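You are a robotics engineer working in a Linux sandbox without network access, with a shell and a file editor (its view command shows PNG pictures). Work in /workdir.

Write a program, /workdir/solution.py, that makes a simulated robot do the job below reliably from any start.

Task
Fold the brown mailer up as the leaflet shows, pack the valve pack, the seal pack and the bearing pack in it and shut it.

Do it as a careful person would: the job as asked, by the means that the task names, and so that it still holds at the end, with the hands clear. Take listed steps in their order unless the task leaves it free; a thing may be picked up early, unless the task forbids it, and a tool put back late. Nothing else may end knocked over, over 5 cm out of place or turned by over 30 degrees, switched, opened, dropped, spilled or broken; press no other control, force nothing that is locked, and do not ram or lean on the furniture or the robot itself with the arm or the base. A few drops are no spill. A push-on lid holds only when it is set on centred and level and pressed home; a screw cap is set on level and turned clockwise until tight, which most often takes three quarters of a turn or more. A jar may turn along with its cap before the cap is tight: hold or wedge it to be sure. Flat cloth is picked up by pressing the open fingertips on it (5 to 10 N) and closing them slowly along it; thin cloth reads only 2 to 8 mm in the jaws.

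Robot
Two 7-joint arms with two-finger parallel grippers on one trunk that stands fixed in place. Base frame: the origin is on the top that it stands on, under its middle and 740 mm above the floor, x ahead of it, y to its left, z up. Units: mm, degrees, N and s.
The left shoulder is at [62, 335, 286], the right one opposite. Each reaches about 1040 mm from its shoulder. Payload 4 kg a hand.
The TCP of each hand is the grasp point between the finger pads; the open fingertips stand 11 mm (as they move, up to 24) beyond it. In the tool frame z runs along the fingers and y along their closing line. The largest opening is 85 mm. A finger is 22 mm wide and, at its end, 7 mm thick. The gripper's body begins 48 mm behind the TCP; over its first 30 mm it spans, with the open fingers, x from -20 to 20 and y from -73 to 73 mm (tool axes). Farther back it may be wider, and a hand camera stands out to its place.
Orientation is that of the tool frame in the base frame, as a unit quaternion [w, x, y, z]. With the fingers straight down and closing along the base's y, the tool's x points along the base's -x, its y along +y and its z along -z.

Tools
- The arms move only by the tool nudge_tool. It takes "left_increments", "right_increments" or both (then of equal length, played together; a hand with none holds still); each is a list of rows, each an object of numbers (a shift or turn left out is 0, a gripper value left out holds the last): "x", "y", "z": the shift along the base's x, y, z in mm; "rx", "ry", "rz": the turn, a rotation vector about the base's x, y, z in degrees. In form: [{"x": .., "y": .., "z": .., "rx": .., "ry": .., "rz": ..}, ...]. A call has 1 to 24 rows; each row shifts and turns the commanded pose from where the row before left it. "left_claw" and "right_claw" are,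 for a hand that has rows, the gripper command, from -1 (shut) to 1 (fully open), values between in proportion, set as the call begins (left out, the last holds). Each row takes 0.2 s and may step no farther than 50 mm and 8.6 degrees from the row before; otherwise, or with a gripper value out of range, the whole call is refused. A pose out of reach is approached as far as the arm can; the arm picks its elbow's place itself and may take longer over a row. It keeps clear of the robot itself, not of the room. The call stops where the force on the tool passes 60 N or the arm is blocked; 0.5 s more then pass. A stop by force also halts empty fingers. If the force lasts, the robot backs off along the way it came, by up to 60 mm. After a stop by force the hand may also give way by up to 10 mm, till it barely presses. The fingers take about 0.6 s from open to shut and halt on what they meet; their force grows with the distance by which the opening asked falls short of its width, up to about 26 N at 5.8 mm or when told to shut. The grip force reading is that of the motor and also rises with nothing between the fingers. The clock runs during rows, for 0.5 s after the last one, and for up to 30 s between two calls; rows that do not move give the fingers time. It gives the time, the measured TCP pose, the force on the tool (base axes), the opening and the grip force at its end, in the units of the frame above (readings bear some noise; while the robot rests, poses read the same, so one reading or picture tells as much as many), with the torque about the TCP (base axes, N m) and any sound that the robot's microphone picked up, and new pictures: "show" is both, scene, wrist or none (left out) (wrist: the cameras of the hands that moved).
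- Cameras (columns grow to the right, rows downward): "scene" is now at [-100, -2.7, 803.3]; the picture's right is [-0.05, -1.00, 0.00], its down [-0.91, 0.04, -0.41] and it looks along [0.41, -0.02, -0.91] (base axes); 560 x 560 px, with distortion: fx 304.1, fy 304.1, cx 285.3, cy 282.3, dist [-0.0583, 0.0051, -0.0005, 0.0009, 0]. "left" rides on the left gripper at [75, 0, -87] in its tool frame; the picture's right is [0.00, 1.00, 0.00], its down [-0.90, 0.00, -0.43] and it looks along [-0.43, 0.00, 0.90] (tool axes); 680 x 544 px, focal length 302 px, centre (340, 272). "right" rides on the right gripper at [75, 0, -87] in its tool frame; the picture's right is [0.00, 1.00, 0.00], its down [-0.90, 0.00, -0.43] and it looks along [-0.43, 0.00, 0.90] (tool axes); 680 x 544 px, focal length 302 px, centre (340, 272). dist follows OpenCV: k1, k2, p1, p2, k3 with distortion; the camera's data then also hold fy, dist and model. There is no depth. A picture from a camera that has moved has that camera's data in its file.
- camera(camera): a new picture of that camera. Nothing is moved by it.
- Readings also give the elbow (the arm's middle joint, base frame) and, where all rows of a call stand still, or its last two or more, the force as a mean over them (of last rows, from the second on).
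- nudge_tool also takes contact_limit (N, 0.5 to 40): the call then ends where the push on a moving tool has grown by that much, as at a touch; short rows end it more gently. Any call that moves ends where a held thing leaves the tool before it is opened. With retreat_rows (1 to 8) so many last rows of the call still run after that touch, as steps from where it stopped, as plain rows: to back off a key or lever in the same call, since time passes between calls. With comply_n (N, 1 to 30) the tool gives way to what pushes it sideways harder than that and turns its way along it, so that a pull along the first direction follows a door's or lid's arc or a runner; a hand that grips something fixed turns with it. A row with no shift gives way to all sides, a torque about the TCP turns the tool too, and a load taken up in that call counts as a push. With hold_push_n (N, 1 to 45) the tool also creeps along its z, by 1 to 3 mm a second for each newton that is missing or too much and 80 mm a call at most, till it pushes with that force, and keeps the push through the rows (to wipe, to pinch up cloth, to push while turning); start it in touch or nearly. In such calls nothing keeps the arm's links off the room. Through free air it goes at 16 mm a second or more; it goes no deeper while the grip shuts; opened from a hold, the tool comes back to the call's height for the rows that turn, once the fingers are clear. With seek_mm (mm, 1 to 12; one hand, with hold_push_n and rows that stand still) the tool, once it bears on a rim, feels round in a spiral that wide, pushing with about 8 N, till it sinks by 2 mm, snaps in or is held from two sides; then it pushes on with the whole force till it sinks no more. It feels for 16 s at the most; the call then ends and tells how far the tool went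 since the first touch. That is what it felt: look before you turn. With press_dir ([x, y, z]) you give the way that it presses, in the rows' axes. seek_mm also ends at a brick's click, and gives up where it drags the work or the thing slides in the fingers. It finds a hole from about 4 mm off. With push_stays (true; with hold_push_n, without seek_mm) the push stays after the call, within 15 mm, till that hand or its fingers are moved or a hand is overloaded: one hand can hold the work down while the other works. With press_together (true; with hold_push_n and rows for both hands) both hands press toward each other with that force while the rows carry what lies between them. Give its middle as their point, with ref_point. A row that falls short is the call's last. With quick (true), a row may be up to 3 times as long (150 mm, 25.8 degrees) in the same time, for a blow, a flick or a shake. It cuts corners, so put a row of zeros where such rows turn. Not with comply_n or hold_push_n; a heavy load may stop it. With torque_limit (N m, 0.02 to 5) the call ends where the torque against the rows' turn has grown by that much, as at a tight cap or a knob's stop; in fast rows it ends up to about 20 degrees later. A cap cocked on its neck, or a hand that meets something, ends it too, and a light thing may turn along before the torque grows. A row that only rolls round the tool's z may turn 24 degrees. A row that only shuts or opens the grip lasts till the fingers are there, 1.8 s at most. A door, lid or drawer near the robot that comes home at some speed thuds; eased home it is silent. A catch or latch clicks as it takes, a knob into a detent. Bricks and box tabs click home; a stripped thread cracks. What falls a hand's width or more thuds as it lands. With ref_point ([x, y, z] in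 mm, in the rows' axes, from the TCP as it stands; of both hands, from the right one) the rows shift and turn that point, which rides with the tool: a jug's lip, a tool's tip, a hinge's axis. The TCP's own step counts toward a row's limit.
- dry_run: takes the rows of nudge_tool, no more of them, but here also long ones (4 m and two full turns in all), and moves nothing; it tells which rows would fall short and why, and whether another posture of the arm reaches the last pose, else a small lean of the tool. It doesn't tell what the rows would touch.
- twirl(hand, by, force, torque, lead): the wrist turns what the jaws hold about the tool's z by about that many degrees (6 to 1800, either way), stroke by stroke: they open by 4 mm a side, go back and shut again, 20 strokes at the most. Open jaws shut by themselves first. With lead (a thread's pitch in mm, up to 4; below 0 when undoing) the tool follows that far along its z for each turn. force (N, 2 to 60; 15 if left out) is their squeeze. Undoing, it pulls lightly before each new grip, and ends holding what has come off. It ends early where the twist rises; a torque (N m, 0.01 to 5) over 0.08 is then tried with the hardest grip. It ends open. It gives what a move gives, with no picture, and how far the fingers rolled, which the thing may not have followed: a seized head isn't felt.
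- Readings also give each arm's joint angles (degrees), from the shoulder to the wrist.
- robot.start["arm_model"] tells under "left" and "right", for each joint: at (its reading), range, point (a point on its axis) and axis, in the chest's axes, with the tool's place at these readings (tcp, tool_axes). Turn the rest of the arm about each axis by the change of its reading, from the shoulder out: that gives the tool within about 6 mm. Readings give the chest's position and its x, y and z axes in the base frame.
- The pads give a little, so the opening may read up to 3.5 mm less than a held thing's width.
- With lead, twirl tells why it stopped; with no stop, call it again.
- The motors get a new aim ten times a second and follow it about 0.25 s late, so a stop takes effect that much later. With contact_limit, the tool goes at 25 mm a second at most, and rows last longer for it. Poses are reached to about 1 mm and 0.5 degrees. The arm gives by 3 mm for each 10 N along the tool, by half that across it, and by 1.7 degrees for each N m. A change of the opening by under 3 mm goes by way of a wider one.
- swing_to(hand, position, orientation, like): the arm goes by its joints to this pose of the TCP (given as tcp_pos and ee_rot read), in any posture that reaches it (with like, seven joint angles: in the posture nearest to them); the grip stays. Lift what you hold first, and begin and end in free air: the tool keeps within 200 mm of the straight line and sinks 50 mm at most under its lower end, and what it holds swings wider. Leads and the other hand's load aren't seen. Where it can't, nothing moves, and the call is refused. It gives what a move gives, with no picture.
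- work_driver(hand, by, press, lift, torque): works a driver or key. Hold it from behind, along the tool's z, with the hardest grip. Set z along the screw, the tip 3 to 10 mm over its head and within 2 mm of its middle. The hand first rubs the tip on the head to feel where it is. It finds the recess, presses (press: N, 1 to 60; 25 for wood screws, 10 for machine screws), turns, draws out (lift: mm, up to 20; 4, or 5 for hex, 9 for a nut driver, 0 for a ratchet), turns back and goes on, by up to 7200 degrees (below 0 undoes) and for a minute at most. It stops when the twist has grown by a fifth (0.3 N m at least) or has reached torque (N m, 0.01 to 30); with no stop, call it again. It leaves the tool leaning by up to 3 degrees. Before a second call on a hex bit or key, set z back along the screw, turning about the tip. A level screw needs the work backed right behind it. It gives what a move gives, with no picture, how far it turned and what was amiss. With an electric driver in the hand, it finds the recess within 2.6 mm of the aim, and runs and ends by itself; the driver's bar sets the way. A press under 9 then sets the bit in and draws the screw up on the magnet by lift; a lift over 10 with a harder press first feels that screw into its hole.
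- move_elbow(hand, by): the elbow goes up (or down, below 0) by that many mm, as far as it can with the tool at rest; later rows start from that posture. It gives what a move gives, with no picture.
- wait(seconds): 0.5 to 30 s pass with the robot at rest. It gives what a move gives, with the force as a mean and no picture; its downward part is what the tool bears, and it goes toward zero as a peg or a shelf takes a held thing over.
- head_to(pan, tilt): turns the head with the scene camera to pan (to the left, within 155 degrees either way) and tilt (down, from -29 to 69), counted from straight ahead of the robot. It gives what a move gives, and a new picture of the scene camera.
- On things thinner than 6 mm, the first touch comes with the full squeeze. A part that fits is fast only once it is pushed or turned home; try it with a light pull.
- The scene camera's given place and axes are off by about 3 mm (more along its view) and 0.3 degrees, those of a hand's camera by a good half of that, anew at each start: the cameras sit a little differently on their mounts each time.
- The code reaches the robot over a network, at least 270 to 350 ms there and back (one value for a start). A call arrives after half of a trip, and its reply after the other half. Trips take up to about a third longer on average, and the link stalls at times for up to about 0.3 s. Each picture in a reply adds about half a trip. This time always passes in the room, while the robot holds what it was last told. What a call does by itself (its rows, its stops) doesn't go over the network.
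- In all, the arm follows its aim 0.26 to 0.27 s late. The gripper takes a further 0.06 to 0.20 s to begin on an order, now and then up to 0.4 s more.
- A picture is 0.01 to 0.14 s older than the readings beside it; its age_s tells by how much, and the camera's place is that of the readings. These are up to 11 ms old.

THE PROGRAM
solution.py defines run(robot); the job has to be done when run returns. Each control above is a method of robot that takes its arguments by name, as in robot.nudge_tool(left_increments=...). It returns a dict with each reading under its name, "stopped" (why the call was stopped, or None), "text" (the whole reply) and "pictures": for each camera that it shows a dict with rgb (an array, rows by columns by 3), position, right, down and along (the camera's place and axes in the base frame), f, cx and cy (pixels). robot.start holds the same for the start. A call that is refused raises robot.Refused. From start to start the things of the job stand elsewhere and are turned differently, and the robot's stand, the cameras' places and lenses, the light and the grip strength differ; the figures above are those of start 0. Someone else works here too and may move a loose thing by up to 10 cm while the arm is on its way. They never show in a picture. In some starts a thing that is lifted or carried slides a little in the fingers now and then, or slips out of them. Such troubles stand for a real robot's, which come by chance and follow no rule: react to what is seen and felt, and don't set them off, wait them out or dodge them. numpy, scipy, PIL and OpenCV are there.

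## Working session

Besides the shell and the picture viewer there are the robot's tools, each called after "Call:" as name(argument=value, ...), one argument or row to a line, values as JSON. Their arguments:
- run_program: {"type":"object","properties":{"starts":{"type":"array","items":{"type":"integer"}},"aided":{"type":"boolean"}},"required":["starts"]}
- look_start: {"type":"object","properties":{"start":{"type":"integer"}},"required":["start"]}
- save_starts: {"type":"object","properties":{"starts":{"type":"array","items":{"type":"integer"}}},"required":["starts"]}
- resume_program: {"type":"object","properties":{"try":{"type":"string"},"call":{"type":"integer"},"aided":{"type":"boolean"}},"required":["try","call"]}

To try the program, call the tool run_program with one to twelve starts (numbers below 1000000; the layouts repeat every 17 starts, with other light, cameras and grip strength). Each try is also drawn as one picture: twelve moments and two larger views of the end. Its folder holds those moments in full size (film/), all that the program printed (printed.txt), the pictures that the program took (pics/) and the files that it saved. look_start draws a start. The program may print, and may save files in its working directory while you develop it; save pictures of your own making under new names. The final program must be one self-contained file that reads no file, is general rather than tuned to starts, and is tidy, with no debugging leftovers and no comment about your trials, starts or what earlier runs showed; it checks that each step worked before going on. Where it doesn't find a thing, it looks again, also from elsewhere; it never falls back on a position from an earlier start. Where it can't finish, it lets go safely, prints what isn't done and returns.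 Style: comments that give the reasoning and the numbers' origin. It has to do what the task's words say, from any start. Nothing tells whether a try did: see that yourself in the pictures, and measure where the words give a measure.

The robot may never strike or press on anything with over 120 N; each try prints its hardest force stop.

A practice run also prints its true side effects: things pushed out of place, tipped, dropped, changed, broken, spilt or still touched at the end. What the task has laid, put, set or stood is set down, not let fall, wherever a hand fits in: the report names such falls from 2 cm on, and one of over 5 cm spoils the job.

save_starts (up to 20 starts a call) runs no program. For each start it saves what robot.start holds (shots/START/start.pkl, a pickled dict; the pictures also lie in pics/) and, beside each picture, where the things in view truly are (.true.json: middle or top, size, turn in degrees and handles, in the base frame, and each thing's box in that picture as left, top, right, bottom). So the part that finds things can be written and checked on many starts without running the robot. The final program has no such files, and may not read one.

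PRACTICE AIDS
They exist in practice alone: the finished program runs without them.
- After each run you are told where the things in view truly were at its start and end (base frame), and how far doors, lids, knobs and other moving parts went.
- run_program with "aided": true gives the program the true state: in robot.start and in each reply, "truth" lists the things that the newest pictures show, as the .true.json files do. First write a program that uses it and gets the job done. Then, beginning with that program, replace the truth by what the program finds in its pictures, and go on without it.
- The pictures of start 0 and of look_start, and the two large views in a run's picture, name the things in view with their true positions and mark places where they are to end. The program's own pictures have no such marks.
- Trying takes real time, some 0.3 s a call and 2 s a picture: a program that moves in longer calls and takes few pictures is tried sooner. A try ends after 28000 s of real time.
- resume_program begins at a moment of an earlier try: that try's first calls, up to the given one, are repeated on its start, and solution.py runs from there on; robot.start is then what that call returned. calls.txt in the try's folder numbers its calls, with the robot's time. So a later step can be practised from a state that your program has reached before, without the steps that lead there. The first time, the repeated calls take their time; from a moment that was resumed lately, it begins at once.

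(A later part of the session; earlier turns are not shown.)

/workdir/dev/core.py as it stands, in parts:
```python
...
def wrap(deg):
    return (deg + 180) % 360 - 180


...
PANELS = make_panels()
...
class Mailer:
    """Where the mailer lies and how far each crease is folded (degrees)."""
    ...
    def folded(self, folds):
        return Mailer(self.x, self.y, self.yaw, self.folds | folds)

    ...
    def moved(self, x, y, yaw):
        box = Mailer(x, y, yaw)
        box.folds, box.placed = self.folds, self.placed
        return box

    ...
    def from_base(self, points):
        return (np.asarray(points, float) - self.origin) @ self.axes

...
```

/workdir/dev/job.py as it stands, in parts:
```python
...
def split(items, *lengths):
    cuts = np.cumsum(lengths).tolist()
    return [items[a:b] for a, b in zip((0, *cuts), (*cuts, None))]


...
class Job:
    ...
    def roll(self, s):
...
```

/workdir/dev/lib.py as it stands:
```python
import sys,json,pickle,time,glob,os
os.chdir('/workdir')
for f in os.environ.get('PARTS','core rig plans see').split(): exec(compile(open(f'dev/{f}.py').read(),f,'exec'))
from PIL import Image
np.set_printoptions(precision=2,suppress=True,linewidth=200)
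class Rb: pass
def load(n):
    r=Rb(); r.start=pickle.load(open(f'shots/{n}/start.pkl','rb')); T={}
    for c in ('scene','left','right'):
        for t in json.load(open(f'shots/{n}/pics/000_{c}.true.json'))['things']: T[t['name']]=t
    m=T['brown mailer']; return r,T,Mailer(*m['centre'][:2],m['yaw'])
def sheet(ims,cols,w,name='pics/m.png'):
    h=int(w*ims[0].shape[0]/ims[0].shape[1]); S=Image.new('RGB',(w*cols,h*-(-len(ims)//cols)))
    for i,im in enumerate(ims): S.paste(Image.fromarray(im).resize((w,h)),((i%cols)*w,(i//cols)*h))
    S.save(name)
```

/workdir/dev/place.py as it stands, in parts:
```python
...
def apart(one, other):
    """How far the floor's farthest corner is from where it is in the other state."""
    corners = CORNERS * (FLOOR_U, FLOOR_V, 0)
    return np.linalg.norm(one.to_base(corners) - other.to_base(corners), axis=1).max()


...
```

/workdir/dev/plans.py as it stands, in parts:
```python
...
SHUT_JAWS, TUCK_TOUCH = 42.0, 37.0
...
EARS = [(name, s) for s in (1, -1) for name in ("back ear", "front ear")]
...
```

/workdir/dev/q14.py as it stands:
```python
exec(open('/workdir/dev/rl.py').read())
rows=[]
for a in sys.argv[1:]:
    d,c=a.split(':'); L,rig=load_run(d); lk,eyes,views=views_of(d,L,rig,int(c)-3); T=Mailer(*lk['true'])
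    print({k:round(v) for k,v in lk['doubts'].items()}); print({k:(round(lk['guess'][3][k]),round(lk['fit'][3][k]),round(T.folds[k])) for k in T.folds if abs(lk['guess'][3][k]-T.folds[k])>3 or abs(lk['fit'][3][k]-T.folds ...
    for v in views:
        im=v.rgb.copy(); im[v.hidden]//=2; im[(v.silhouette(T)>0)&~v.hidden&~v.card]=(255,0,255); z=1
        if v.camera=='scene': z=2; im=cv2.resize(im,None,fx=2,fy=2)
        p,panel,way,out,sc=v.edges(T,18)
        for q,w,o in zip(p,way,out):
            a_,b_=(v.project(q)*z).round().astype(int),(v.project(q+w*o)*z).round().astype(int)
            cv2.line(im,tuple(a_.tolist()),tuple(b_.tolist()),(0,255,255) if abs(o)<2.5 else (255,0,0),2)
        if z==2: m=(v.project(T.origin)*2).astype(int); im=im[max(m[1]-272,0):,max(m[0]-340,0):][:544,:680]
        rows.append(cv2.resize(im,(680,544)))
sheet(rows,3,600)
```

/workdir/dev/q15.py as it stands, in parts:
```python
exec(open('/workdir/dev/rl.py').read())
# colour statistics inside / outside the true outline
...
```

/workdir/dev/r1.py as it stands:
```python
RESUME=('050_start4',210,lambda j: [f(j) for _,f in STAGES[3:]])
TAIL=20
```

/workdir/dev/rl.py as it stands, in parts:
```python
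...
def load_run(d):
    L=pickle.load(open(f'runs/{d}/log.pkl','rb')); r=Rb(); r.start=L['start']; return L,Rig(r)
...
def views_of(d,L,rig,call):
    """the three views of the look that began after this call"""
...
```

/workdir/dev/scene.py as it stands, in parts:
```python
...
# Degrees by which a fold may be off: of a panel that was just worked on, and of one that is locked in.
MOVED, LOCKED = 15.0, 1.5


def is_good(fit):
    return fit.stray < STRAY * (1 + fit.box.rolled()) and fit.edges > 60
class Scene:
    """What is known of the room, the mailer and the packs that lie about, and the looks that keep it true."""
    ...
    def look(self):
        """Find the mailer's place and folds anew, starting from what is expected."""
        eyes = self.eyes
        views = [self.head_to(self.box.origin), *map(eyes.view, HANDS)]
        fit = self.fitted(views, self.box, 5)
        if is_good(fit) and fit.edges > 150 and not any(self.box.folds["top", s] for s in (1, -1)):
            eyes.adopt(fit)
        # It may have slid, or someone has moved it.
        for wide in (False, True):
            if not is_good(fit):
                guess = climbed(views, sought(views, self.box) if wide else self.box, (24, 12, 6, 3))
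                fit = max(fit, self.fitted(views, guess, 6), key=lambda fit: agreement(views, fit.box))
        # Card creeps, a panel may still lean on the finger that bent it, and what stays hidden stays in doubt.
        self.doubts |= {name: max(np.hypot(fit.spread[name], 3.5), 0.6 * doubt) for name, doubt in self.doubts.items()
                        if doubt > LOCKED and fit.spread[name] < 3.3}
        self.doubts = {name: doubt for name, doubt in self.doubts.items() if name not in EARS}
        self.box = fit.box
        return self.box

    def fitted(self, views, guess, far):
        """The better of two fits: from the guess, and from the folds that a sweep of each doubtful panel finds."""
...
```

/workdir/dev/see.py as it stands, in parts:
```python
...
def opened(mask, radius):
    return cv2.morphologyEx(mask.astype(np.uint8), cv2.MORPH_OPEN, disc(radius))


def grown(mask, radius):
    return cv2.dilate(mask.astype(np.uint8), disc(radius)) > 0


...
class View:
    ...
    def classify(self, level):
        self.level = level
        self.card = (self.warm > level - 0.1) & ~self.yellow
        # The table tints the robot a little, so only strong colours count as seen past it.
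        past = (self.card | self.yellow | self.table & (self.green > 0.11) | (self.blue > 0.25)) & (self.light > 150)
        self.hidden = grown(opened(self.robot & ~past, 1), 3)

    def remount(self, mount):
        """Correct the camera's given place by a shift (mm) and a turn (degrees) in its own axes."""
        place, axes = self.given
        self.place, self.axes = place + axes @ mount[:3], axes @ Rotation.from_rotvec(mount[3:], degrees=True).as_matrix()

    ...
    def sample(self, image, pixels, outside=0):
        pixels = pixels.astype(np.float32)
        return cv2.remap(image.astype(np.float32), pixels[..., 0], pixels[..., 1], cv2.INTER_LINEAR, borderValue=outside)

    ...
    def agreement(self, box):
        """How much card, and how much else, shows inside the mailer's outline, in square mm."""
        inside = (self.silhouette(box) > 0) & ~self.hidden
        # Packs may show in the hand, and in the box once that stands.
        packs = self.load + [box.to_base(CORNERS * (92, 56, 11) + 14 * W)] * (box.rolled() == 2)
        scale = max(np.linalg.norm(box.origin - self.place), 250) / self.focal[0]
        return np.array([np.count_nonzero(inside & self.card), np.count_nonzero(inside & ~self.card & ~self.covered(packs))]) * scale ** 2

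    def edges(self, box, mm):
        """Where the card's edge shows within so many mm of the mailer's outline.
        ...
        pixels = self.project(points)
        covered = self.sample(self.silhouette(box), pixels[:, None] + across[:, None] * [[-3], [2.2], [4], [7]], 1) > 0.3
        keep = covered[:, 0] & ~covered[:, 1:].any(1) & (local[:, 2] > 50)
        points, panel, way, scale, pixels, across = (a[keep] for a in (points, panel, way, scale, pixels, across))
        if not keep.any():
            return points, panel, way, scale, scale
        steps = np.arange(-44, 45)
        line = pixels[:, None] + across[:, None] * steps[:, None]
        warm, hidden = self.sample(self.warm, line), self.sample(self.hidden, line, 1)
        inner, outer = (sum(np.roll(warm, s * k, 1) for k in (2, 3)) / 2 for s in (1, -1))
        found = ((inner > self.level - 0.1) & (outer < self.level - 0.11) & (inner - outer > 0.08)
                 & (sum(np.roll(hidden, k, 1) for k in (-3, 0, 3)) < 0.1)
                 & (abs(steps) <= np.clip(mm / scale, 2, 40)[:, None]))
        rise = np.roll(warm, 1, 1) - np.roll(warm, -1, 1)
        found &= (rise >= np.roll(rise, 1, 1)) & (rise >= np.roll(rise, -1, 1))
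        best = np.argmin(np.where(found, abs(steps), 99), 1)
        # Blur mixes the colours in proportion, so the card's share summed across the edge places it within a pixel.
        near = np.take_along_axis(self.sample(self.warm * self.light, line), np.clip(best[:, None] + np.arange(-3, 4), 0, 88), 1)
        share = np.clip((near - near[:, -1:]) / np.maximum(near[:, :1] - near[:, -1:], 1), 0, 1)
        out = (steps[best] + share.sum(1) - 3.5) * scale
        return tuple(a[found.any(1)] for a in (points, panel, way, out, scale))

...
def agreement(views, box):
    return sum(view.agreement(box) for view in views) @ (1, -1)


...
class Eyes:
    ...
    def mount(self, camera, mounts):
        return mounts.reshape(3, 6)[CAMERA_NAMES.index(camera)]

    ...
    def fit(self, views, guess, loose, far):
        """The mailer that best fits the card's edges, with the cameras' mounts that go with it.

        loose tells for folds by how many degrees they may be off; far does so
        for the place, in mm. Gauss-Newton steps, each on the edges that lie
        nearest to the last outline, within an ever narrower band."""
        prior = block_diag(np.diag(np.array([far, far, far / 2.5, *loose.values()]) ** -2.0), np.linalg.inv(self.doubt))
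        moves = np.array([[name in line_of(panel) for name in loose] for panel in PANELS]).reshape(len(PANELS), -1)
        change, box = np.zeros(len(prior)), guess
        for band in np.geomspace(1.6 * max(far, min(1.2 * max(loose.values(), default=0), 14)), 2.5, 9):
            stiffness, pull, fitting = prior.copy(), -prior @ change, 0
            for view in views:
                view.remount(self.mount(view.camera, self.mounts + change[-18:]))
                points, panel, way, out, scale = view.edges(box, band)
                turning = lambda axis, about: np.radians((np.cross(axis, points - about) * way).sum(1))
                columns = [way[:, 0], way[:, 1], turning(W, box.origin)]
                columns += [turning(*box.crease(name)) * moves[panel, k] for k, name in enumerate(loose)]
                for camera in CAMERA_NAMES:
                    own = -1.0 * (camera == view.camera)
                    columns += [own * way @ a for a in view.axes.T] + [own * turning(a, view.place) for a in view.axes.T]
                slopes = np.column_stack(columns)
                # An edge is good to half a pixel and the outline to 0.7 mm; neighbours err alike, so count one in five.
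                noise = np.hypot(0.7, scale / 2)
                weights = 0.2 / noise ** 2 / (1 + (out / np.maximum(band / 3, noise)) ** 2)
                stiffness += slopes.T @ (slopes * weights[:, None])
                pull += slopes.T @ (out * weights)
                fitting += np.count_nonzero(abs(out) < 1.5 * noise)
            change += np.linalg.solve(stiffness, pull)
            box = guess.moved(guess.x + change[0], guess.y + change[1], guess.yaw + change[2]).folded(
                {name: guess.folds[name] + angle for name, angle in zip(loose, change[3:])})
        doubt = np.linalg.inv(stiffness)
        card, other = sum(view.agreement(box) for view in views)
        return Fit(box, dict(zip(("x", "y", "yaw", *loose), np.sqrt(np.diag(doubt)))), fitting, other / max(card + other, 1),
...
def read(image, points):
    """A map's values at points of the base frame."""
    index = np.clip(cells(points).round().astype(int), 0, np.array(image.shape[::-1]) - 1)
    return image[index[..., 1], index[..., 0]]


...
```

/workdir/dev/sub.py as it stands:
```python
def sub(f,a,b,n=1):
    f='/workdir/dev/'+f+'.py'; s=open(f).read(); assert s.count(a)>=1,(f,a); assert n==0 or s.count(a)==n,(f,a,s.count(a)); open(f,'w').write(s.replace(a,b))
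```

View /workdir/pics/m.png

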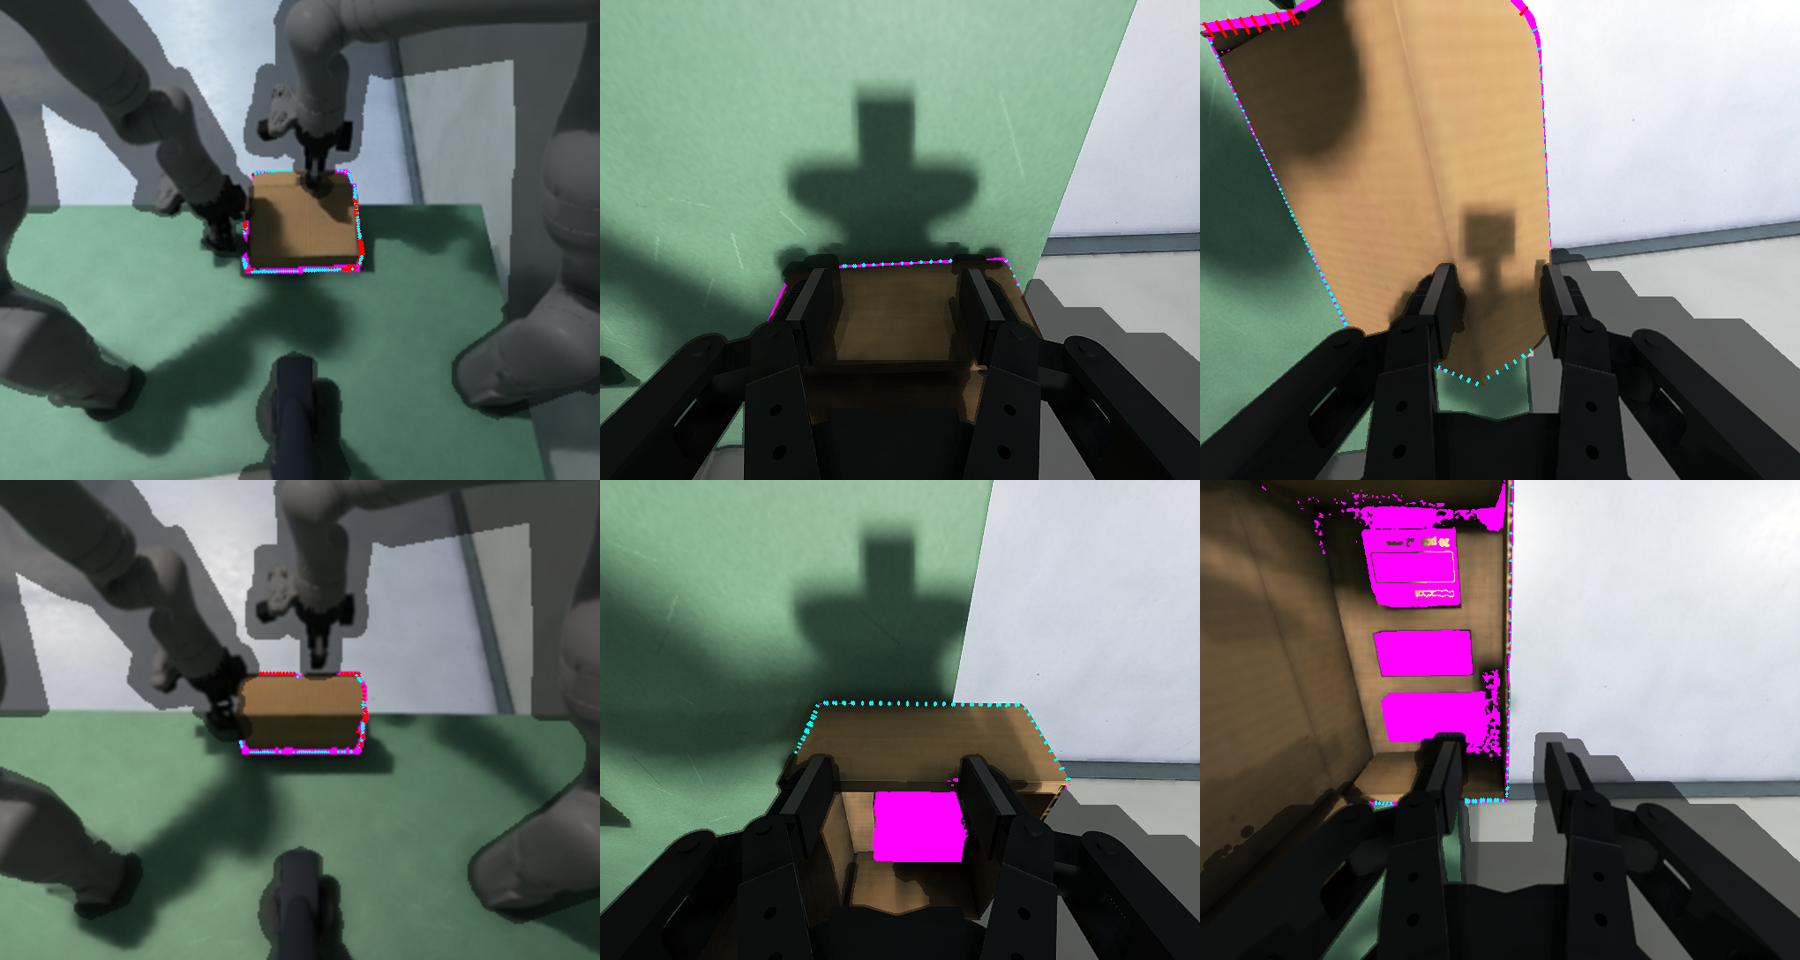

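```bash
cd /workdir; awk '/^shut \[426/{c=1} c' runs/050_start3/log.txt | grep -v elbow| cut -c1-190 | head -24; sed -n 1,140p dev/core.py | grep -v '^$' | sed -n '28,125p'
```

```text
shut [426 863s]
    [427 868s] l[130.   0.  50.] F[ 0.1 -0.7  0. ] w62.4
    [428 873s] r[-68. -29. 184.] F[ 1.1 -0.  -0.5] w62.3 l[130.  -1.  45.] F[0.8 0.3 0. ] w42.5
    [429 878s] r[-109.   15.   98.] F[-0.2  0.5  0.9] w62.3 l[ -2. -44. 151.] F[ 0.3 -0.  -0.4] w42.5
    [430 879s] r[-111.   14.   82.] F[-0.2  0.3 -0.1] w62.3
  way[430 879s] 21 left lean(-0,-10,+u)@[  0. -40. 150.] hold lean(-13,-0,-u)@[-111.   14.   61.]
  look[433 880s] (332,-18,91) shift 1 edges 357 stray 0.039 n1 cpu 1.5 back=91 lid=50 tuck=59 | err 2.4 t-:90/86 w-:83/95
    [434 885s] l[  1. -26. 169.] F[ 0.3 -0.6 -1. ] w42.5 r[-113.   14.   79.] F[-0.5  0.6 -0.5] w62.3
  way[434 885s] 25 left lean(-0,-2,+u)@[  0. -28. 167.] hold lean(-13,-0,-u)@[-111.   14.   61.]
  look[437 886s] (332,-18,91) shift 0 edges 359 stray 0.038 n1 cpu 0.7  | err 2.6 t-:90/86 w-:83/95
    [438 889s] r[-112.   14.   66.] F[-0.6  0.6  0.3] w62.3
    [439 891s] r[-111.   13.   64.] F[-0.2  2.5 33.1] w63.9
  look[442 892s] (332,-17,91) shift 0 edges 323 stray 0.042 n1 cpu 0.7 w-=83~4 | err 1.9 t-:90/86 w-:83/95
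    [443 897s] l[  1. -48. 120.] F[-0.9 -1.1  0.3] w42.5
    [444 898s] l[  1. -25. 104.] F[ 0.  -4.1  1.7] w43.0
    [445 900s] l[  2. -32.  82.] F[-1.  -4.5  0.8] w43.0
    [446 904s] l[  1. -57.  63.] F[ 1.  -0.   3.1] w42.5
    [447 906s] l[  2. -54. 124.] F[ 0.4 -0.6  0.5] w41.9
  look[450 908s] (332,-17,91) shift 0 edges 335 stray 0.051 n1 cpu 1.5 back=91 lid=90 tuck=86~15 | err 2.7 t-:90/86 w-:83/95
    [451 911s] r[-113.   14.   67.] F[-0.5 -0.4 -0.3] w67.8 stopped in row 1 (right hand): the held thing left the tool; the commanded pose is now the measured one
    [452 914s] l[ 256. -118.  267.] F[ 0.2 -0.  -0.5] w41.9 r[-226. -113.  271.] F[-0.8  0.1 -0.8] w62.3
    """Tool axes with the fingers along z and the camera's side toward x."""
    z = unit(z)
    x = unit(np.asarray(x, float) - z * (z @ x))
    return np.column_stack([x, np.cross(z, x), z])
def heading(deg):
    return np.array([cos(deg), sin(deg), 0.0])
def wrap(deg):
    return (deg + 180) % 360 - 180
def between(a, b, t):
    """The pose (place, axes) at share t of the way from pose a to pose b."""
    step = Rotation.from_matrix(b[1] @ a[1].T).as_rotvec()
    return a[0] + t * (b[0] - a[0]), Rotation.from_rotvec(t * step).as_matrix() @ a[1]
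def shifted(pose, shift):
    return pose[0] + shift, pose[1]
def drawn(pose, mm):
    """The pose drawn back along the fingers."""
    return pose[0] - mm * pose[1][:, 2], pose[1]
def stack(poses):
    return np.array([p[0] for p in poses]), np.array([p[1] for p in poses])
def gap(a, b):
    """Shift (mm) and turn (degrees) from pose a to pose b."""
    c = (np.trace(b[1] @ a[1].T) - 1) / 2
    return np.linalg.norm(b[0] - a[0]), np.degrees(np.arccos(np.clip(c, -1, 1)))
def refine(poses, mm, deg):
    """The same path with no step over mm or deg."""
    out = [poses[0]]
    for a, b in zip(poses, poses[1:]):
        shift, angle = gap(a, b)
        n = int(max(1, np.ceil(shift / mm), np.ceil(angle / deg)))
        out += [between(a, b, k / n) for k in range(1, n)] + [b]
    return out
# -------------------------------------------------------------- the mailer
# Mailer frame: origin under the floor's middle, u along the floor, v toward
# the lid, w up. Outlines are those of the flat blank in mm, measured in
# rectified hand-camera pictures. The card is 3 mm thick and bends about its
# middle layer.
CARD = 3.0
HINGE_W = CARD / 2
FLOOR_U, FLOOR_V = 108.0, 66.5
WALL_U, FRONT_V, BACK_V = 105.3, 129.5, 129.2
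OUTER_U, TOP_U, INNER_U = 171.7, 178.0, 239.0
LID_U, LID_V, WING_U, TUCK_V = 97.0, 259.0, 150.7, 315.5
def mirrored(half):
    return half + [(-u, v) for u, v in half[::-1]]
def make_panels():
    """name: (parent, point on the crease, axis that folds it inward, outline).
    The floor's own angle tips the whole mailer about the back wall's crease."""
    panels = {
        "floor": (None, (0, FLOOR_V), -U, mirrored([(FLOOR_U, -FLOOR_V), (FLOOR_U, FLOOR_V)])),
        "front": ("floor", (0, -FLOOR_V), -U, mirrored(
            [(4, -120.3), (8.5, -124), (10, -FRONT_V), (WALL_U, -FRONT_V), (WALL_U, -FLOOR_V)])),
        "back": ("floor", (0, FLOOR_V), U, mirrored([(WALL_U, FLOOR_V), (WALL_U, BACK_V)])),
        "lid": ("back", (0, BACK_V), U, mirrored([(LID_U, BACK_V), (LID_U, LID_V)])),
        "tuck": ("lid", (0, LID_V), U, mirrored(
            [(92.5, LID_V), (92.5, 298), (90, 306.5), (84, 313), (76, TUCK_V)])),
    }
    ear = [(WALL_U, 70.3), (163.5, 70.3), (167.3, 74), (167.3, 111.5), (143, 124.5), (WALL_U, 127.3)]
    tabs = [(INNER_U, 22.5), (242, 24.5), (242, 45.5), (INNER_U, 47.5)]
    inner = [(INNER_U, 60.7), (TOP_U, 63.2)]
    sides = {
        "front ear": ("front", WALL_U, [(u, -v) for u, v in ear]),
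        "back ear": ("back", WALL_U, ear),
        "outer": ("floor", FLOOR_U, [(FLOOR_U, -67.5), (OUTER_U, -67.5), (OUTER_U, 67.5), (FLOOR_U, 67.5)]),
        "top": ("outer", OUTER_U, [(OUTER_U, -63.3), (TOP_U, -63.3), (TOP_U, 63.3), (OUTER_U, 63.3)]),
        "inner": ("top", TOP_U, [(u, -v) for u, v in (tabs + inner)[::-1]] + tabs + inner),
        "wing": ("lid", LID_U, [(LID_U, 131.5), (110, 135), (125, 146), (138, 162), (WING_U, 186),
                                (WING_U, 233.5), (LID_U, 251.5)]),
    }
    for s in (1, -1):
        for name, (parent, at, outline) in sides.items():
            parent = parent if parent in panels else (parent, s)
            panels[name, s] = (parent, (s * at, 0), -s * V, [(s * u, v) for u, v in outline])
    return panels
def fill(outline, pitch):
```

```bash
cd /workdir
cat dev/lib2.py; cat > dev/q20.py <<'E'
# sequential replay of all looks of runs with the present vision code
exec(open('/workdir/dev/rl.py').read())
import multiprocessing as mp
np.set_printoptions(precision=1,suppress=True,linewidth=220)
def short(n): return n if isinstance(n,str) else ''.join(w[0] for w in n[0].split())+'+-'[n[1]<0]
LAST={'050_start0':240,'050_start1':275,'050_start4':241,'050_start9':320,'050_start10':314,'050_start12':268,'050_start16':274,'050_start5':284,'050_start6':73}
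def replay(d):
    L,rig=load_run(d); sc=Scene(rig); prev=None; rows=[]; lines=[]
    for lk in L['looks']:
        if lk['call']+3>LAST.get(d,999): break
        try: _,eyes,views=views_of(d,L,rig,lk['call'])
        except KeyError: continue
        G=Mailer(*lk['guess']); T=Mailer(*lk['true']); doubts=dict(lk['doubts'])
        if prev:
            P=Mailer(*prev['fit']); N=sc.box; eyes.mounts,eyes.doubt=sc.eyes.mounts,sc.eyes.doubt
            if apart(P,G)<1e-6: G=G.moved(N.x,N.y,N.yaw)
            else: sc.slack=SLID
            G=G.folded({n:N.folds[n] for n in PANELS if abs(P.folds[n]-G.folds[n])<1e-9})
            doubts=sc.doubts|{n:v for n,v in doubts.items() if v in (15,1.5,3)}
            if G.folds['back'] and 'lid' not in doubts and 'LID' in os.environ: doubts['lid']=3
        for v in views: v.remount(eyes.mount(v.camera,eyes.mounts))
        sc.eyes,sc.box,sc.doubts=eyes,G,doubts; it=iter(views[1:]); sc.head_to=lambda p: views[0]; eyes.view=lambda c: next(it)
        t=time.process_time(); b=sc.look(); t=time.process_time()-t; prev=lk
        if lk['floor']:
            e=T.from_base(b.origin)[:2]; y=wrap(b.yaw-T.yaw)
            bad={short(n):(round(b.folds[n]),round(T.folds[n])) for n in lk['known'] if abs(b.folds[n]-T.folds[n])>(25 if n in EARS else 12 if n[0] in('wing','top') else 7)}
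            rows.append((np.hypot(*e),abs(y),len(bad),t))
            if np.hypot(*e)>3.5 or abs(y)>2 or bad: lines.append(f"{lk['call']+3}:"+(f"{e}{y:.0f}" if np.hypot(*e)>3.5 or abs(y)>2 else '')+''.join(f" {n}{a}/{c}" for n,(a,c) in bad.items()))
    return d,np.array(rows),lines
SLID=globals().get('SLID',6)
runs=[a for a in sys.argv[1:] if a!='-q'] or [*LAST,'050_start3','051_start4']
with mp.Pool(2) as p: R=p.map(replay,runs,1)
for d,r,lines in R:
    if '-q' not in sys.argv: print(d[:3]+d[9:],len(r),' | '.join(lines)[:420])
r=np.vstack([x[1] for x in R]); print('n',len(r),'pos mean %.2f p95 %.1f'%(r[:,0].mean(),np.percentile(r[:,0],95)),'>3.5:',(r[:,0]>3.5).sum(),'>6:',(r[:,0]>6).sum(),'yaw>2:',(r[:,1]>2).sum(),'badfolds',int(r[:,2].sum()),'cpu %.1f'%r[:,3].mean())
E
time python3 dev/q20.py
```

```text
import os; os.environ['PARTS']=os.environ.get('PARTS','core rig see scene plans place')
exec(open('/workdir/dev/lib.py').read())
def scene_data(n):
    f=glob.glob(f'data/scene{n}.pkl')
    return pickle.load(open(f[0],'rb'))
def load_scene(n,rig=None):
    d=scene_data(n); r,T,M=load(n); r.start|=d['reply']; rig=rig or Rig(r); sc=Scene(rig)
    sc.room=Room.__new__(Room); vars(sc.room).update(d['room']); sc.room.table=Rectangle.__new__(Rectangle); vars(sc.room.table).update(d['table'])
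    sc.box=Mailer(*d['box']); sc.packs={k:Pack(*p) for k,p in d['packs'].items()}; rig.obstacles.append(sc.room.gap)
    return sc
def reh():
    return [(Mailer(0,0,0,f),Step([Plan(*p) for p in s[0]],[Plan(*p) for p in s[1]],g)) for f,s,g in pickle.load(open('data/reh.pkl','rb'))]
def picture(sc,boxes=(),name=None):
    im=np.full(MAP.shape[:2]+(3,),255,np.uint8); im[sc.room.table.inside(MAP)>0]=(170,220,170); im[sc.room.gap(np.dstack([MAP,np.full(MAP.shape[:2],0)]))<0]=(90,90,255)
    im[sc.room.gap(np.dstack([MAP,np.full(MAP.shape[:2],300)]))<0]=(200,200,200)
    for k,b in enumerate([sc.box,*boxes]):
        for f in b.faces()[::2]: cv2.polylines(im,[cells(f).round().astype(np.int32)],True,[(150,80,0),(255,0,0),(0,0,0),(255,0,255)][min(k,3)])
    for p in sc.packs.values(): im[painted([cv2.convexHull(p.corners()[:,:2].astype(np.float32))[:,0]])>0]=(255,150,0)
    for p in ((10,0),(60,333),(60,-333)): cv2.circle(im,tuple(cells(np.array(p)).astype(int).tolist()),12,(0,0,0),-1)
    return im[110:460,90:570][::-1,::-1].copy()
0500 37 109: w+0/56 | 138: w+0/56 | 162: w+0/56 | 181: w+0/56 | 188: w+0/56 | 214: i+39/46 | 228:[-13.5  -0.1]0 o+38/46 i-57/42 | 232:[-5.2 -0.8]0 i-59/42 | 236:[-10.2  -0.6]0 i-59/42
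0501 39 248:[-12.5  -1.4]-0 i-58/48 | 252:[-7.6 -1.8]-0 i-57/48
0504 36 177: i+61/52 | 182: i+62/52 | 197: i+60/52 | 225:[ 3.4 -1.2]0 | 241: i+65/74
0509 50 204: back64/79 | 208: back64/79 | 213: back64/79 | 221: back64/79 | 227: back64/79 | 232: back64/79 | 240: o-26/48 i-72/41 back65/74 | 245:[3.9 1. ]0 back65/74 | 249:[3.2 1.7]1 back64/74 | 257: o-31/47 i-64/40 back64/72 | 261: back64/72 | 265:[3.6 1.7]-0 back64/72 | 273: o-24/47 i-73/36 | 297: o-40/47 i-50/36 | 311: fe-112/76 | 316: i+62/47 t+-16/0 | 320: fe+39/75 i+57/47 be+25/80
05010 43 298:[4.6 0.6]-1 | 314:[-3.5  1.6]-0
05012 40 223:[-7.8 -1.5]0 i-60/43 | 227:[-8.3 -1.4]0 i-53/43 | 235: i-51/43 | 240: be-78/105 i+64/50 t+-16/0 | 244: i+60/50 be+37/78
05016 39 210: i+41/50 | 215: i+42/50 | 224: i+42/50
0505 44 195:[23.5  0.6]-1 be-8/85 | 200:[23.6  2. ]0 be-33/85 | 204:[23.9  2. ]0 be-33/85 | 209:[21.4  2. ]0 | 214:[20.1  2. ]0 | 219:[3.6 1.2]0
0506 7 70:[-73.   72.1]-99
0503 63 239:[-5.  -0.9]-1 | 410: back27/85 lid82/22 tuck86/112 | 433: w-83/95 | 437: w-83/95 | 442: w-83/95 | 450: w-83/95
0514 29 385: back65/85 lid37/-5 tuck94/58 | 389: back65/85 lid29/-7 tuck-7/88 | 393: tuck43/58 | 405: back65/85 lid26/-6 tuck81/58 | 409: back66/85 lid21/-6 tuck48/58 | 413: back76/85 lid6/-6 | 425: back65/85 lid28/-5 tuck78/58
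n 427 pos mean 2.07 p95 3.4 >3.5: 21 >6: 12 yaw>2: 1 badfolds 81 cpu 1.1
real	4m45.339s
user	8m56.269s
sys	0m4.495s
```

```bash
cd /workdir; cp dev/see.py dev/see_050.py; cp dev/scene.py dev/scene_050.py; python3 - <<'E'
exec(open('dev/sub.py').read())
sub('see','''        self.level = level
        self.card = (self.warm > level - 0.1) & ~self.yellow
''','''        # In deep shade the card is lit by the green table and loses warmth, and under 70 no colour can be told.
        self.level, self.tan = level, self.warm - level + np.interp(self.light, (130, 300), (0.16, 0.1))
        self.card = (self.tan > 0) & ~self.yellow
''')
sub('see','''        self.hidden = grown(opened(self.robot & ~past, 1), 3)
''','''        self.hidden = grown(opened(self.robot & ~past, 1), 3) | (self.light < 70) & ~self.card
''')
sub('see','''        warm, hidden = self.sample(self.warm, line), self.sample(self.hidden, line, 1)
        inner, outer = (sum(np.roll(warm, s * k, 1) for k in (2, 3)) / 2 for s in (1, -1))
        found = ((inner > self.level - 0.1) & (outer < self.level - 0.11) & (inner - outer > 0.08)
''','''        tan, hidden = self.sample(self.tan, line), self.sample(self.hidden, line, 1)
        inner, outer = (sum(np.roll(tan, s * k, 1) for k in (2, 3)) / 2 for s in (1, -1))
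        found = ((inner > 0) & (outer < -0.02) & (inner - outer > 0.08)
''')
sub('see','rise = np.roll(warm, 1, 1) - np.roll(warm, -1, 1)','rise = np.roll(tan, 1, 1) - np.roll(tan, -1, 1)')
E
python3 dev/q14.py 050_start0:228 050_start5:195 | cut -c1-300
```

```text
{'front': 4, 'back': 4, ('inner', 1): 4, ('outer', 1): 4, ('inner', -1): 9, ('outer', -1): 9}
{('outer', 1): (49, 38, 46), ('inner', 1): (39, 42, 46), ('inner', -1): (42, 57, 42)}
{'front': 4, 'back': 4, ('back ear', -1): 15}
{'back': (71, 73, 79), ('back ear', -1): (78, 8, 85)}
```

View /workdir/pics/m.png

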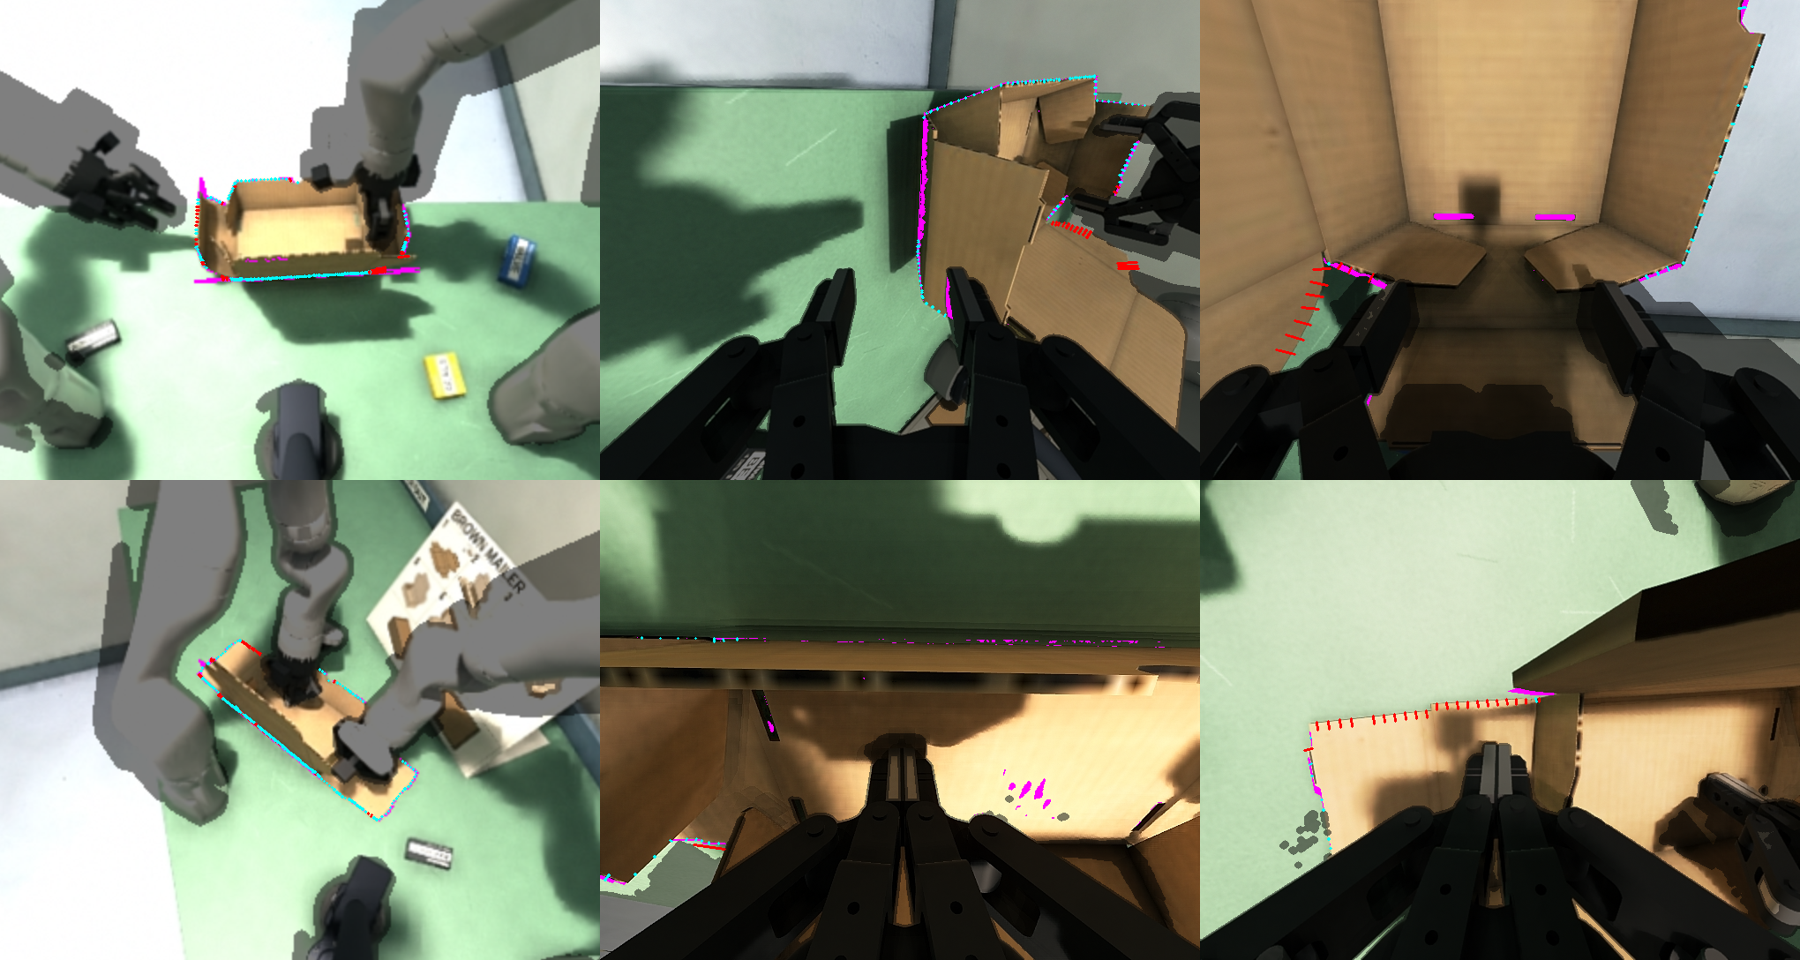

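```bash
cd /workdir; python3 - <<'E'
exec(open('dev/sub.py').read())
sub('see','''        nearest to the last outline, within an ever narrower band."""
        prior = block_diag(np.diag(np.array([far, far, far / 2.5, *loose.values()]) ** -2.0), np.linalg.inv(self.doubt))
''','''        nearest to the last outline. An edge counts only about as far off as
        its point is in doubt, and that doubt shrinks from step to step."""
        doubt = block_diag(np.diag(np.array([far, far, far / 2.5, *loose.values()]) ** 2), self.doubt)
        prior = np.linalg.inv(doubt)
''')
sub('see','for band in np.geomspace(1.6 * max(far, min(1.2 * max(loose.values(), default=0), 14)), 2.5, 9):','for share in np.geomspace(1.2, 0.07, 9):')
sub('see','view.edges(box, band)','view.edges(box, 2.5 + 20 * share)')
sub('see','''                weights = 0.2 / noise ** 2 / (1 + (out / np.maximum(band / 3, noise)) ** 2)
''','''                band = np.hypot(2 * noise, share * np.sqrt((slopes @ doubt * slopes).sum(1)))
                weights = 0.2 / noise ** 2 / (1 + (out / band) ** 2) ** 2
''')
sub('scene','''        fit = self.fitted(views, self.box, 5)
''','''        fit, slid = (self.fitted(views, self.box, far) for far in (STAYED, SLID))
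        if slid.edges > 1.15 * fit.edges and agreement(views, slid.box) > agreement(views, fit.box):
            fit = slid
''')
sub('scene','''MOVED, LOCKED = 15.0, 1.5
''','''MOVED, LOCKED = 15.0, 1.5
# The same in mm for the place: of a mailer that was held or left alone, and of one that has slid.
STAYED, SLID = 1.5, 6.0
''')
sub('scene','self.fitted(views, guess, 6)','self.fitted(views, guess, SLID)')
E
sed -i 's/^            else: sc.slack=SLID$//; /^SLID=/d' dev/q20.py; (LID=1 python3 dev/q20.py > /tmp/q20a.txt 2>&1 &); cat dev/place.py
```

```text
# ---------------------------------------------------------------- choosing

# The wrist's place among an arm's balls, and the height from which a pack is approached.
WRIST, HOVER = 20, 85.0
Pairing = collections.namedtuple("Pairing", "score hand plan hold", defaults=[None])
# Room (mm) to leave round the card: as planned, and when the mailer turns out a little otherwise. Obstacles are drawn 8 mm too big.
AT_A_PINCH = (8, -6)
# The poses of a tipping plan during which the other hand holds the back wall.
HELD = slice(2 + len(LEFT_OFF), 2 + len(LEFT_OFF) + len(TIP_UP))
Tow = collections.namedtuple("Tow", "grip way aside")


def twist(plan, hold):
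    """Cost of pushing past the holding finger: the blank turns under it at about 0.9 N m."""
    if plan.push is None:
        return 0
    lever = np.cross(plan.poses[1][0] - hold.poses[-1][0], plan.push)[2]
    return (BITE_N * lever / 220) ** 2


class Chooser:
    """Picks the plans that the arms can follow in this room, and the places on the table where they can."""

    def __init__(self, rig, room):
        self.rig, self.room = rig, room
        flat = Mailer(0, 0, 0)
        self.prising, self.tipping = prising_up(flat, "front"), tipping(flat)
        self.grips = [Pairing(0, hand, plan) for plan in front_grips(flat.folded({"back": 76})) for hand in HANDS]

    def ranked(self, hand, plans, paths):
        """(score, plan, balls) for the plans whose stacked paths this arm can follow, best first."""
        if not plans:
            return []
        arm = self.rig.arms[hand]
        room, balls = self.rig.survey(hand, paths, plans[0].opening)
        room = np.minimum(room.min(1), 30)
        way = np.abs(arm.joints((paths[0][:, 0], paths[1][:, 0])) - arm.joints(self.rig.aim[hand])).max(1)
        score = room - [plan.cost for plan in plans] - way / 40
        return [(score[k], plans[k], balls[k]) for k in np.argsort(-score) if room[k] > 0]

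    def pairings(self, step, box, held=lambda hand, hold: False, shared=slice(None)):
        """The ways in which one arm works while the other holds (through the shared part of the plan), best first."""
        # A press beyond the table's edge would tip the mailer.
        holding = [hold for hold in step.holds if self.room.table.inside(box.to_base(hold.poses[-1][0])) > 12]
        if not (step.plans and holding):
            return []
        paths, rests = placed(box, [plan.poses for plan in step.plans]), placed(box, [hold.poses[-1:] for hold in holding])
        found = []
        for hand in HANDS:
            helps = self.ranked(OTHER[hand], holding, rests)
            if not helps:
                continue
            still = np.array([balls[0] for *_, balls in helps])
            for score, plan, balls in self.ranked(hand, step.plans, paths)[:12]:
                gaps = ball_gap(still, balls[shared][::-2])
                # Crossed wrists can trap each other between the card and the post.
                crossed = (still[:, WRIST, 1] - balls[shared][:, WRIST, 1].mean()) * (1 if hand == "left" else -1)
                options = [Pairing(score + own - 30 + min(g - 25, 0) + 12 * held(OTHER[hand], hold) - twist(plan, hold)
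                                   - max(c + 30, 0) / 6, hand, plan, hold)
                           for (own, hold, _), g, c in zip(helps, gaps, crossed) if g > 2]
                found += sorted(options, key=lambda option: -option.score)[:1]
        return sorted(found, key=lambda option: -option.score)

    def card_gap(self, states):
        """Least distance from the card to the fixed things. Flat, it slides under the post and the arms' feet."""
        points = np.vstack([state.to_base(state.points()[::5]) for state in states])
        raised = points[points[:, 2] > 15]
        feet = cdist(raised[:, :2], [arm.shoulder[:2] for arm in self.rig.arms.values()]) - 55
        return min(self.room.gap(points).min(), post_gap(raised).min(initial=99), feet.min(initial=99))

    def can_slide(self, way, spare=8):
        """Whether the card stays well on the table and keeps clear, or as clear as it starts."""
        return (all(self.room.table.inside(state.to_base(MIDDLE)) > 25 for state in way)
                and self.card_gap(way[1:]) > min(self.card_gap(way[:1]) - 1, spare))

    def work_places(self):
        """Places for the folding, easiest first, as a rehearsal finds; the search grows less choosy as it goes on.

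        Both arms reach all sides best with the lid toward the robot, 345 mm out."""
        steps = list(rehearsal())
        shapes, found = [box for box, _ in steps[::4]], []
        pressed = [(u, v, 0) for u in (-FLOOR_U, FLOOR_U) for v in (-20, FLOOR_V)]
        places = sorted(itertools.product(range(285, 426, 20), range(-320, 321, 40), range(42, 139, 12)),
                        key=lambda place: np.linalg.norm(np.subtract(place, (345, 0, 90)) * (2, 1, 3)))
        places = (place for place in places if self.room.table.inside(Mailer(*place).to_base(pressed)).min() > 0
                  and self.card_gap([shape.moved(*place) for shape in shapes]) > 8)
        least = 250
        for count, place in enumerate(places):
            loss = 0
            for k, (box, step) in enumerate(steps):
                loss += min((max(20 - way.score, 0) ** 2 / 20 for way in self.pairings(step, box.moved(*place))), default=np.inf)
                if loss > least:
                    steps.insert(0, steps.pop(k))
                    break
            else:
                least = loss
                found.insert(0, Mailer(*place))
            if least < 12 + count / 5:
                break
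        return found

    def tips(self, box, least=0):
        """Pairings for tipping the floor here; the holding hand leaves when the floor stands upright."""
        return [way for way in self.pairings(self.tipping, box, shared=HELD) if way.score > least and any(self.waits(box, way))]

    def waits(self, box, way):
        """Places for the holding hand to wait in while the other goes on tipping."""
        return self.rig.asides(OTHER[way.hand], self.rig.survey(way.hand, box.place(stack(way.plan.poses[HELD.stop:])), 0)[1])

    def can_leave(self, box, way):
        """Whether the holding hand finds a way out past the upright floor and the other arm."""
        upright = tipping_states(box)[len(TIP_UP) - 1]
        other = self.rig.survey(way.hand, box.place(stack(way.plan.poses[HELD][-1:])), 0)[1]
        return any(self.rig.free_path(OTHER[way.hand], box.place(way.hold.poses[0]), aside, other, upright.to_base(upright.points()), 0)
                   for aside in itertools.islice(self.waits(box, way), 2))

    def tipping_places(self, work):
        """Places for tipping the floor and the best way at each, nearest first: the lid, rising with it, has to miss the post."""
        states = tipping_states(work)[-7:]
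        places = [Mailer(*work.to_base((u, v, 0))[:2], work.yaw + spin)
                  for u in range(-280, 281, 35) for v in range(-90, 121, 15) for spin in range(-75, 76, 15)]
        for box in sorted(places, key=lambda box: apart(box, work)):
            way = [state.moved(box.x, box.y, box.yaw) for state in states]
            if (self.room.table.inside(box.to_base([(-FLOOR_U, 50, 0), (FLOOR_U, 50, 0)])).min() > 10
                    and self.card_gap(way[1:3]) > 10 and self.card_gap(way) > 10
                    and (tips := self.tips(box)) and self.tow(way[-1], work, self.grips)):
                yield box, tips[0]

    def places(self, box):
        """Where to do the folding and where to tip the floor: the easier and the shorter the ways, the better."""
        for work in self.work_places():
            options = []
            for tip, way in self.tipping_places(work):
                options.append((min(way.score, 14) - apart(tip, work) / 25 - apart(tip, box) / 100, tip, way))
                if way.score >= 14 or len(options) > 24:
                    break
            for _, tip, way in sorted(options, key=lambda option: -option[0])[:8]:
                if self.can_leave(tip, way):
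                    return work, tip
        raise Trouble("there is no room to work on the mailer")

    def tow(self, box, goal, grips, spares=(8,)):
        """The first way found of drawing the blank to the goal by its front wall with one of these grips."""
        bows = [(0, 0)] + [far * heading(deg)[:2] for far in (50, 110) for deg in range(0, 360, 45)]
        for spare, bow, long_way in itertools.product(spares, bows, (False, True)[:1 + (abs(wrap(goal.yaw - box.yaw)) > 140)]):
            way, options = towed(box.folded({"front": CARRIED}), goal, bow, long_way), []
            for grip in grips if self.can_slide(way, spare) else []:
                approach, carrying, *leaving = grip.plan.poses[:2 + len(LEFT_OFF)]
                path = [box.place(approach), *(state.place(carrying) for state in way), *map(goal.place, leaving)]
                for score, _, balls in self.ranked(grip.hand, [grip.plan], tuple(part[None] for part in stack(path))):
                    options.append((score + grip.score, score, grip, balls))
            for _, score, grip, balls in sorted(options, key=lambda option: -option[0]):
                aside = self.rig.parked(OTHER[grip.hand], balls)
                if aside and score > spare - 8:
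                    return Tow(grip, way, aside)

    def hauls(self, box, tip, work):
        """Tows to try in turn. On the way to the tipping place, grips that also serve there come first."""
        for grips in [self.grips] if tip is None else [self.tips(tip, -12), self.grips if apart(box, tip) > 20 else []]:
            for _ in range(4):
                tow = grips and self.tow(box, tip or work, grips, AT_A_PINCH)
                if not tow:
                    break
                if not tow.grip.hold or self.can_leave(tip, tow.grip):
                    yield tow
                grips = [grip for grip in grips if grip is not tow.grip]

    def direct_way(self, box, goal):
        """The states of a tow to the goal, if the front wall is up or can be prised up here."""
        if box.folds["front"] < 40:
            lifted = [box.folded({"front": a}) for a in (40, 80, 115)]
            if self.card_gap(lifted) < min(self.card_gap([box]) - 1, 4) or not self.pairings(self.prising, box):
                return None
        tow = self.tow(box, goal, self.grips)
        return tow and tow.way

    def swing(self, box, goal):
        """(pivot, angle, states) for a turn of the flat blank after which it can be towed, or at least lies nearer."""
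        pivots = [(u, v) for u in (-80, 0, 80) for v in (-40, 30, 100, 170, 235)] + [(u, 0) for u in (-205, -145, 145, 205)]
        turns = []
        for pivot, sense in itertools.product(pivots, (1, -1)):
            way = [box]
            for angle in range(10 * sense, 151 * sense, 10 * sense):
                way = way + [swung(box, pivot, angle)]
                if not self.can_slide([box, way[-1]]):
                    break
                turns.append((pivot, angle, way))
        nearer = None
        for pivot, angle, way in sorted(turns, key=lambda item: apart(item[2][-1], goal))[:150]:
            onward = self.direct_way(way[-1], goal)
            if (onward or not nearer) and any(option.score > 0 for option in self.pairings(swinging(box, pivot, angle), box)):
                if onward:
                    return pivot, angle, way + onward
                nearer = pivot, angle, way
        return nearer

    def carries(self, pack, targets, box):
        """(hand, grasp, target) for the ways of moving a pack to one of these poses, best first."""
        walls, options = box.to_base(box.points(without=["floor"])), []
        targets = [(rank, (place, axes @ turn(W, spin))) for rank, (place, axes) in enumerate(targets) for spin in (0, 180)]
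        for hand, grasp, (rank, target) in itertools.product(HANDS, grasps(pack), targets):
            take, down = within(pack.pose(), grasp.poses[0]), within(target, grasp.poses[0])
            paths = [stack([shifted(pose, HOVER * W), pose]) for pose in (take, down)]
            room = min(self.rig.survey(hand, path, grasp.opening)[0].min() for path in paths)
            if room > 0 and hand_gap(down, grasp.jaws[0] + 10, walls) > -1 and hand_gap(take, grasp.opening, walls) > -1:
                joints = [self.rig.arms[hand].joints(pose) for pose in (take, down)]
                options.append((min(room, 30) - grasp.cost - abs(joints[0] - joints[1]).max() / 20 - rank, hand, grasp, target))
        return [option[1:] for option in sorted(options, key=lambda option: -option[0])]

    def spare_places(self, pack, taken):
        """Poses on the table, well clear of the taken cells, where a hand can grip the pack upright: near it, and rather in front."""
        places = MAP[::8, ::8].reshape(-1, 2)
        places = places[(self.room.table.inside(places) > 70) & (read(cv2.distanceTransform(1 - taken, cv2.DIST_L2, 5), places) * CELL > 60)]
        found = []
        for x, y in sorted(places, key=lambda place: np.hypot(*(place - pack[:2])) + max(120 - place[0], 0)):
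            for hand, arm in self.rig.arms.items():
                out = unit((x, y, 0) - arm.shoulder * (1, 1, 0))
                pose = np.array([x, y, 0]), frame(W, out)
                if self.rig.survey(hand, stack([put(pose[0] + w * W, frame(-W, out)) for w in (90, 8)]), 70)[0].min() > 25:
                    found.append(pose)
            if len(found) > 9:
                break
        return found


def apart(one, other):
    """How far the floor's farthest corner is from where it is in the other state."""
    corners = CORNERS * (FLOOR_U, FLOOR_V, 0)
    return np.linalg.norm(one.to_base(corners) - other.to_base(corners), axis=1).max()


def swept_by(states, mm):
    """The cells of the map within so many mm of the card in these states."""
    return grown(painted([face for state in states for face in state.faces()[::2]]), round(mm / CELL)).astype(np.uint8)


def placed(box, paths):
    """Paths of equal length in the mailer frame as stacked poses in the base frame."""
    return box.place(tuple(map(np.array, zip(*map(stack, paths)))))
```

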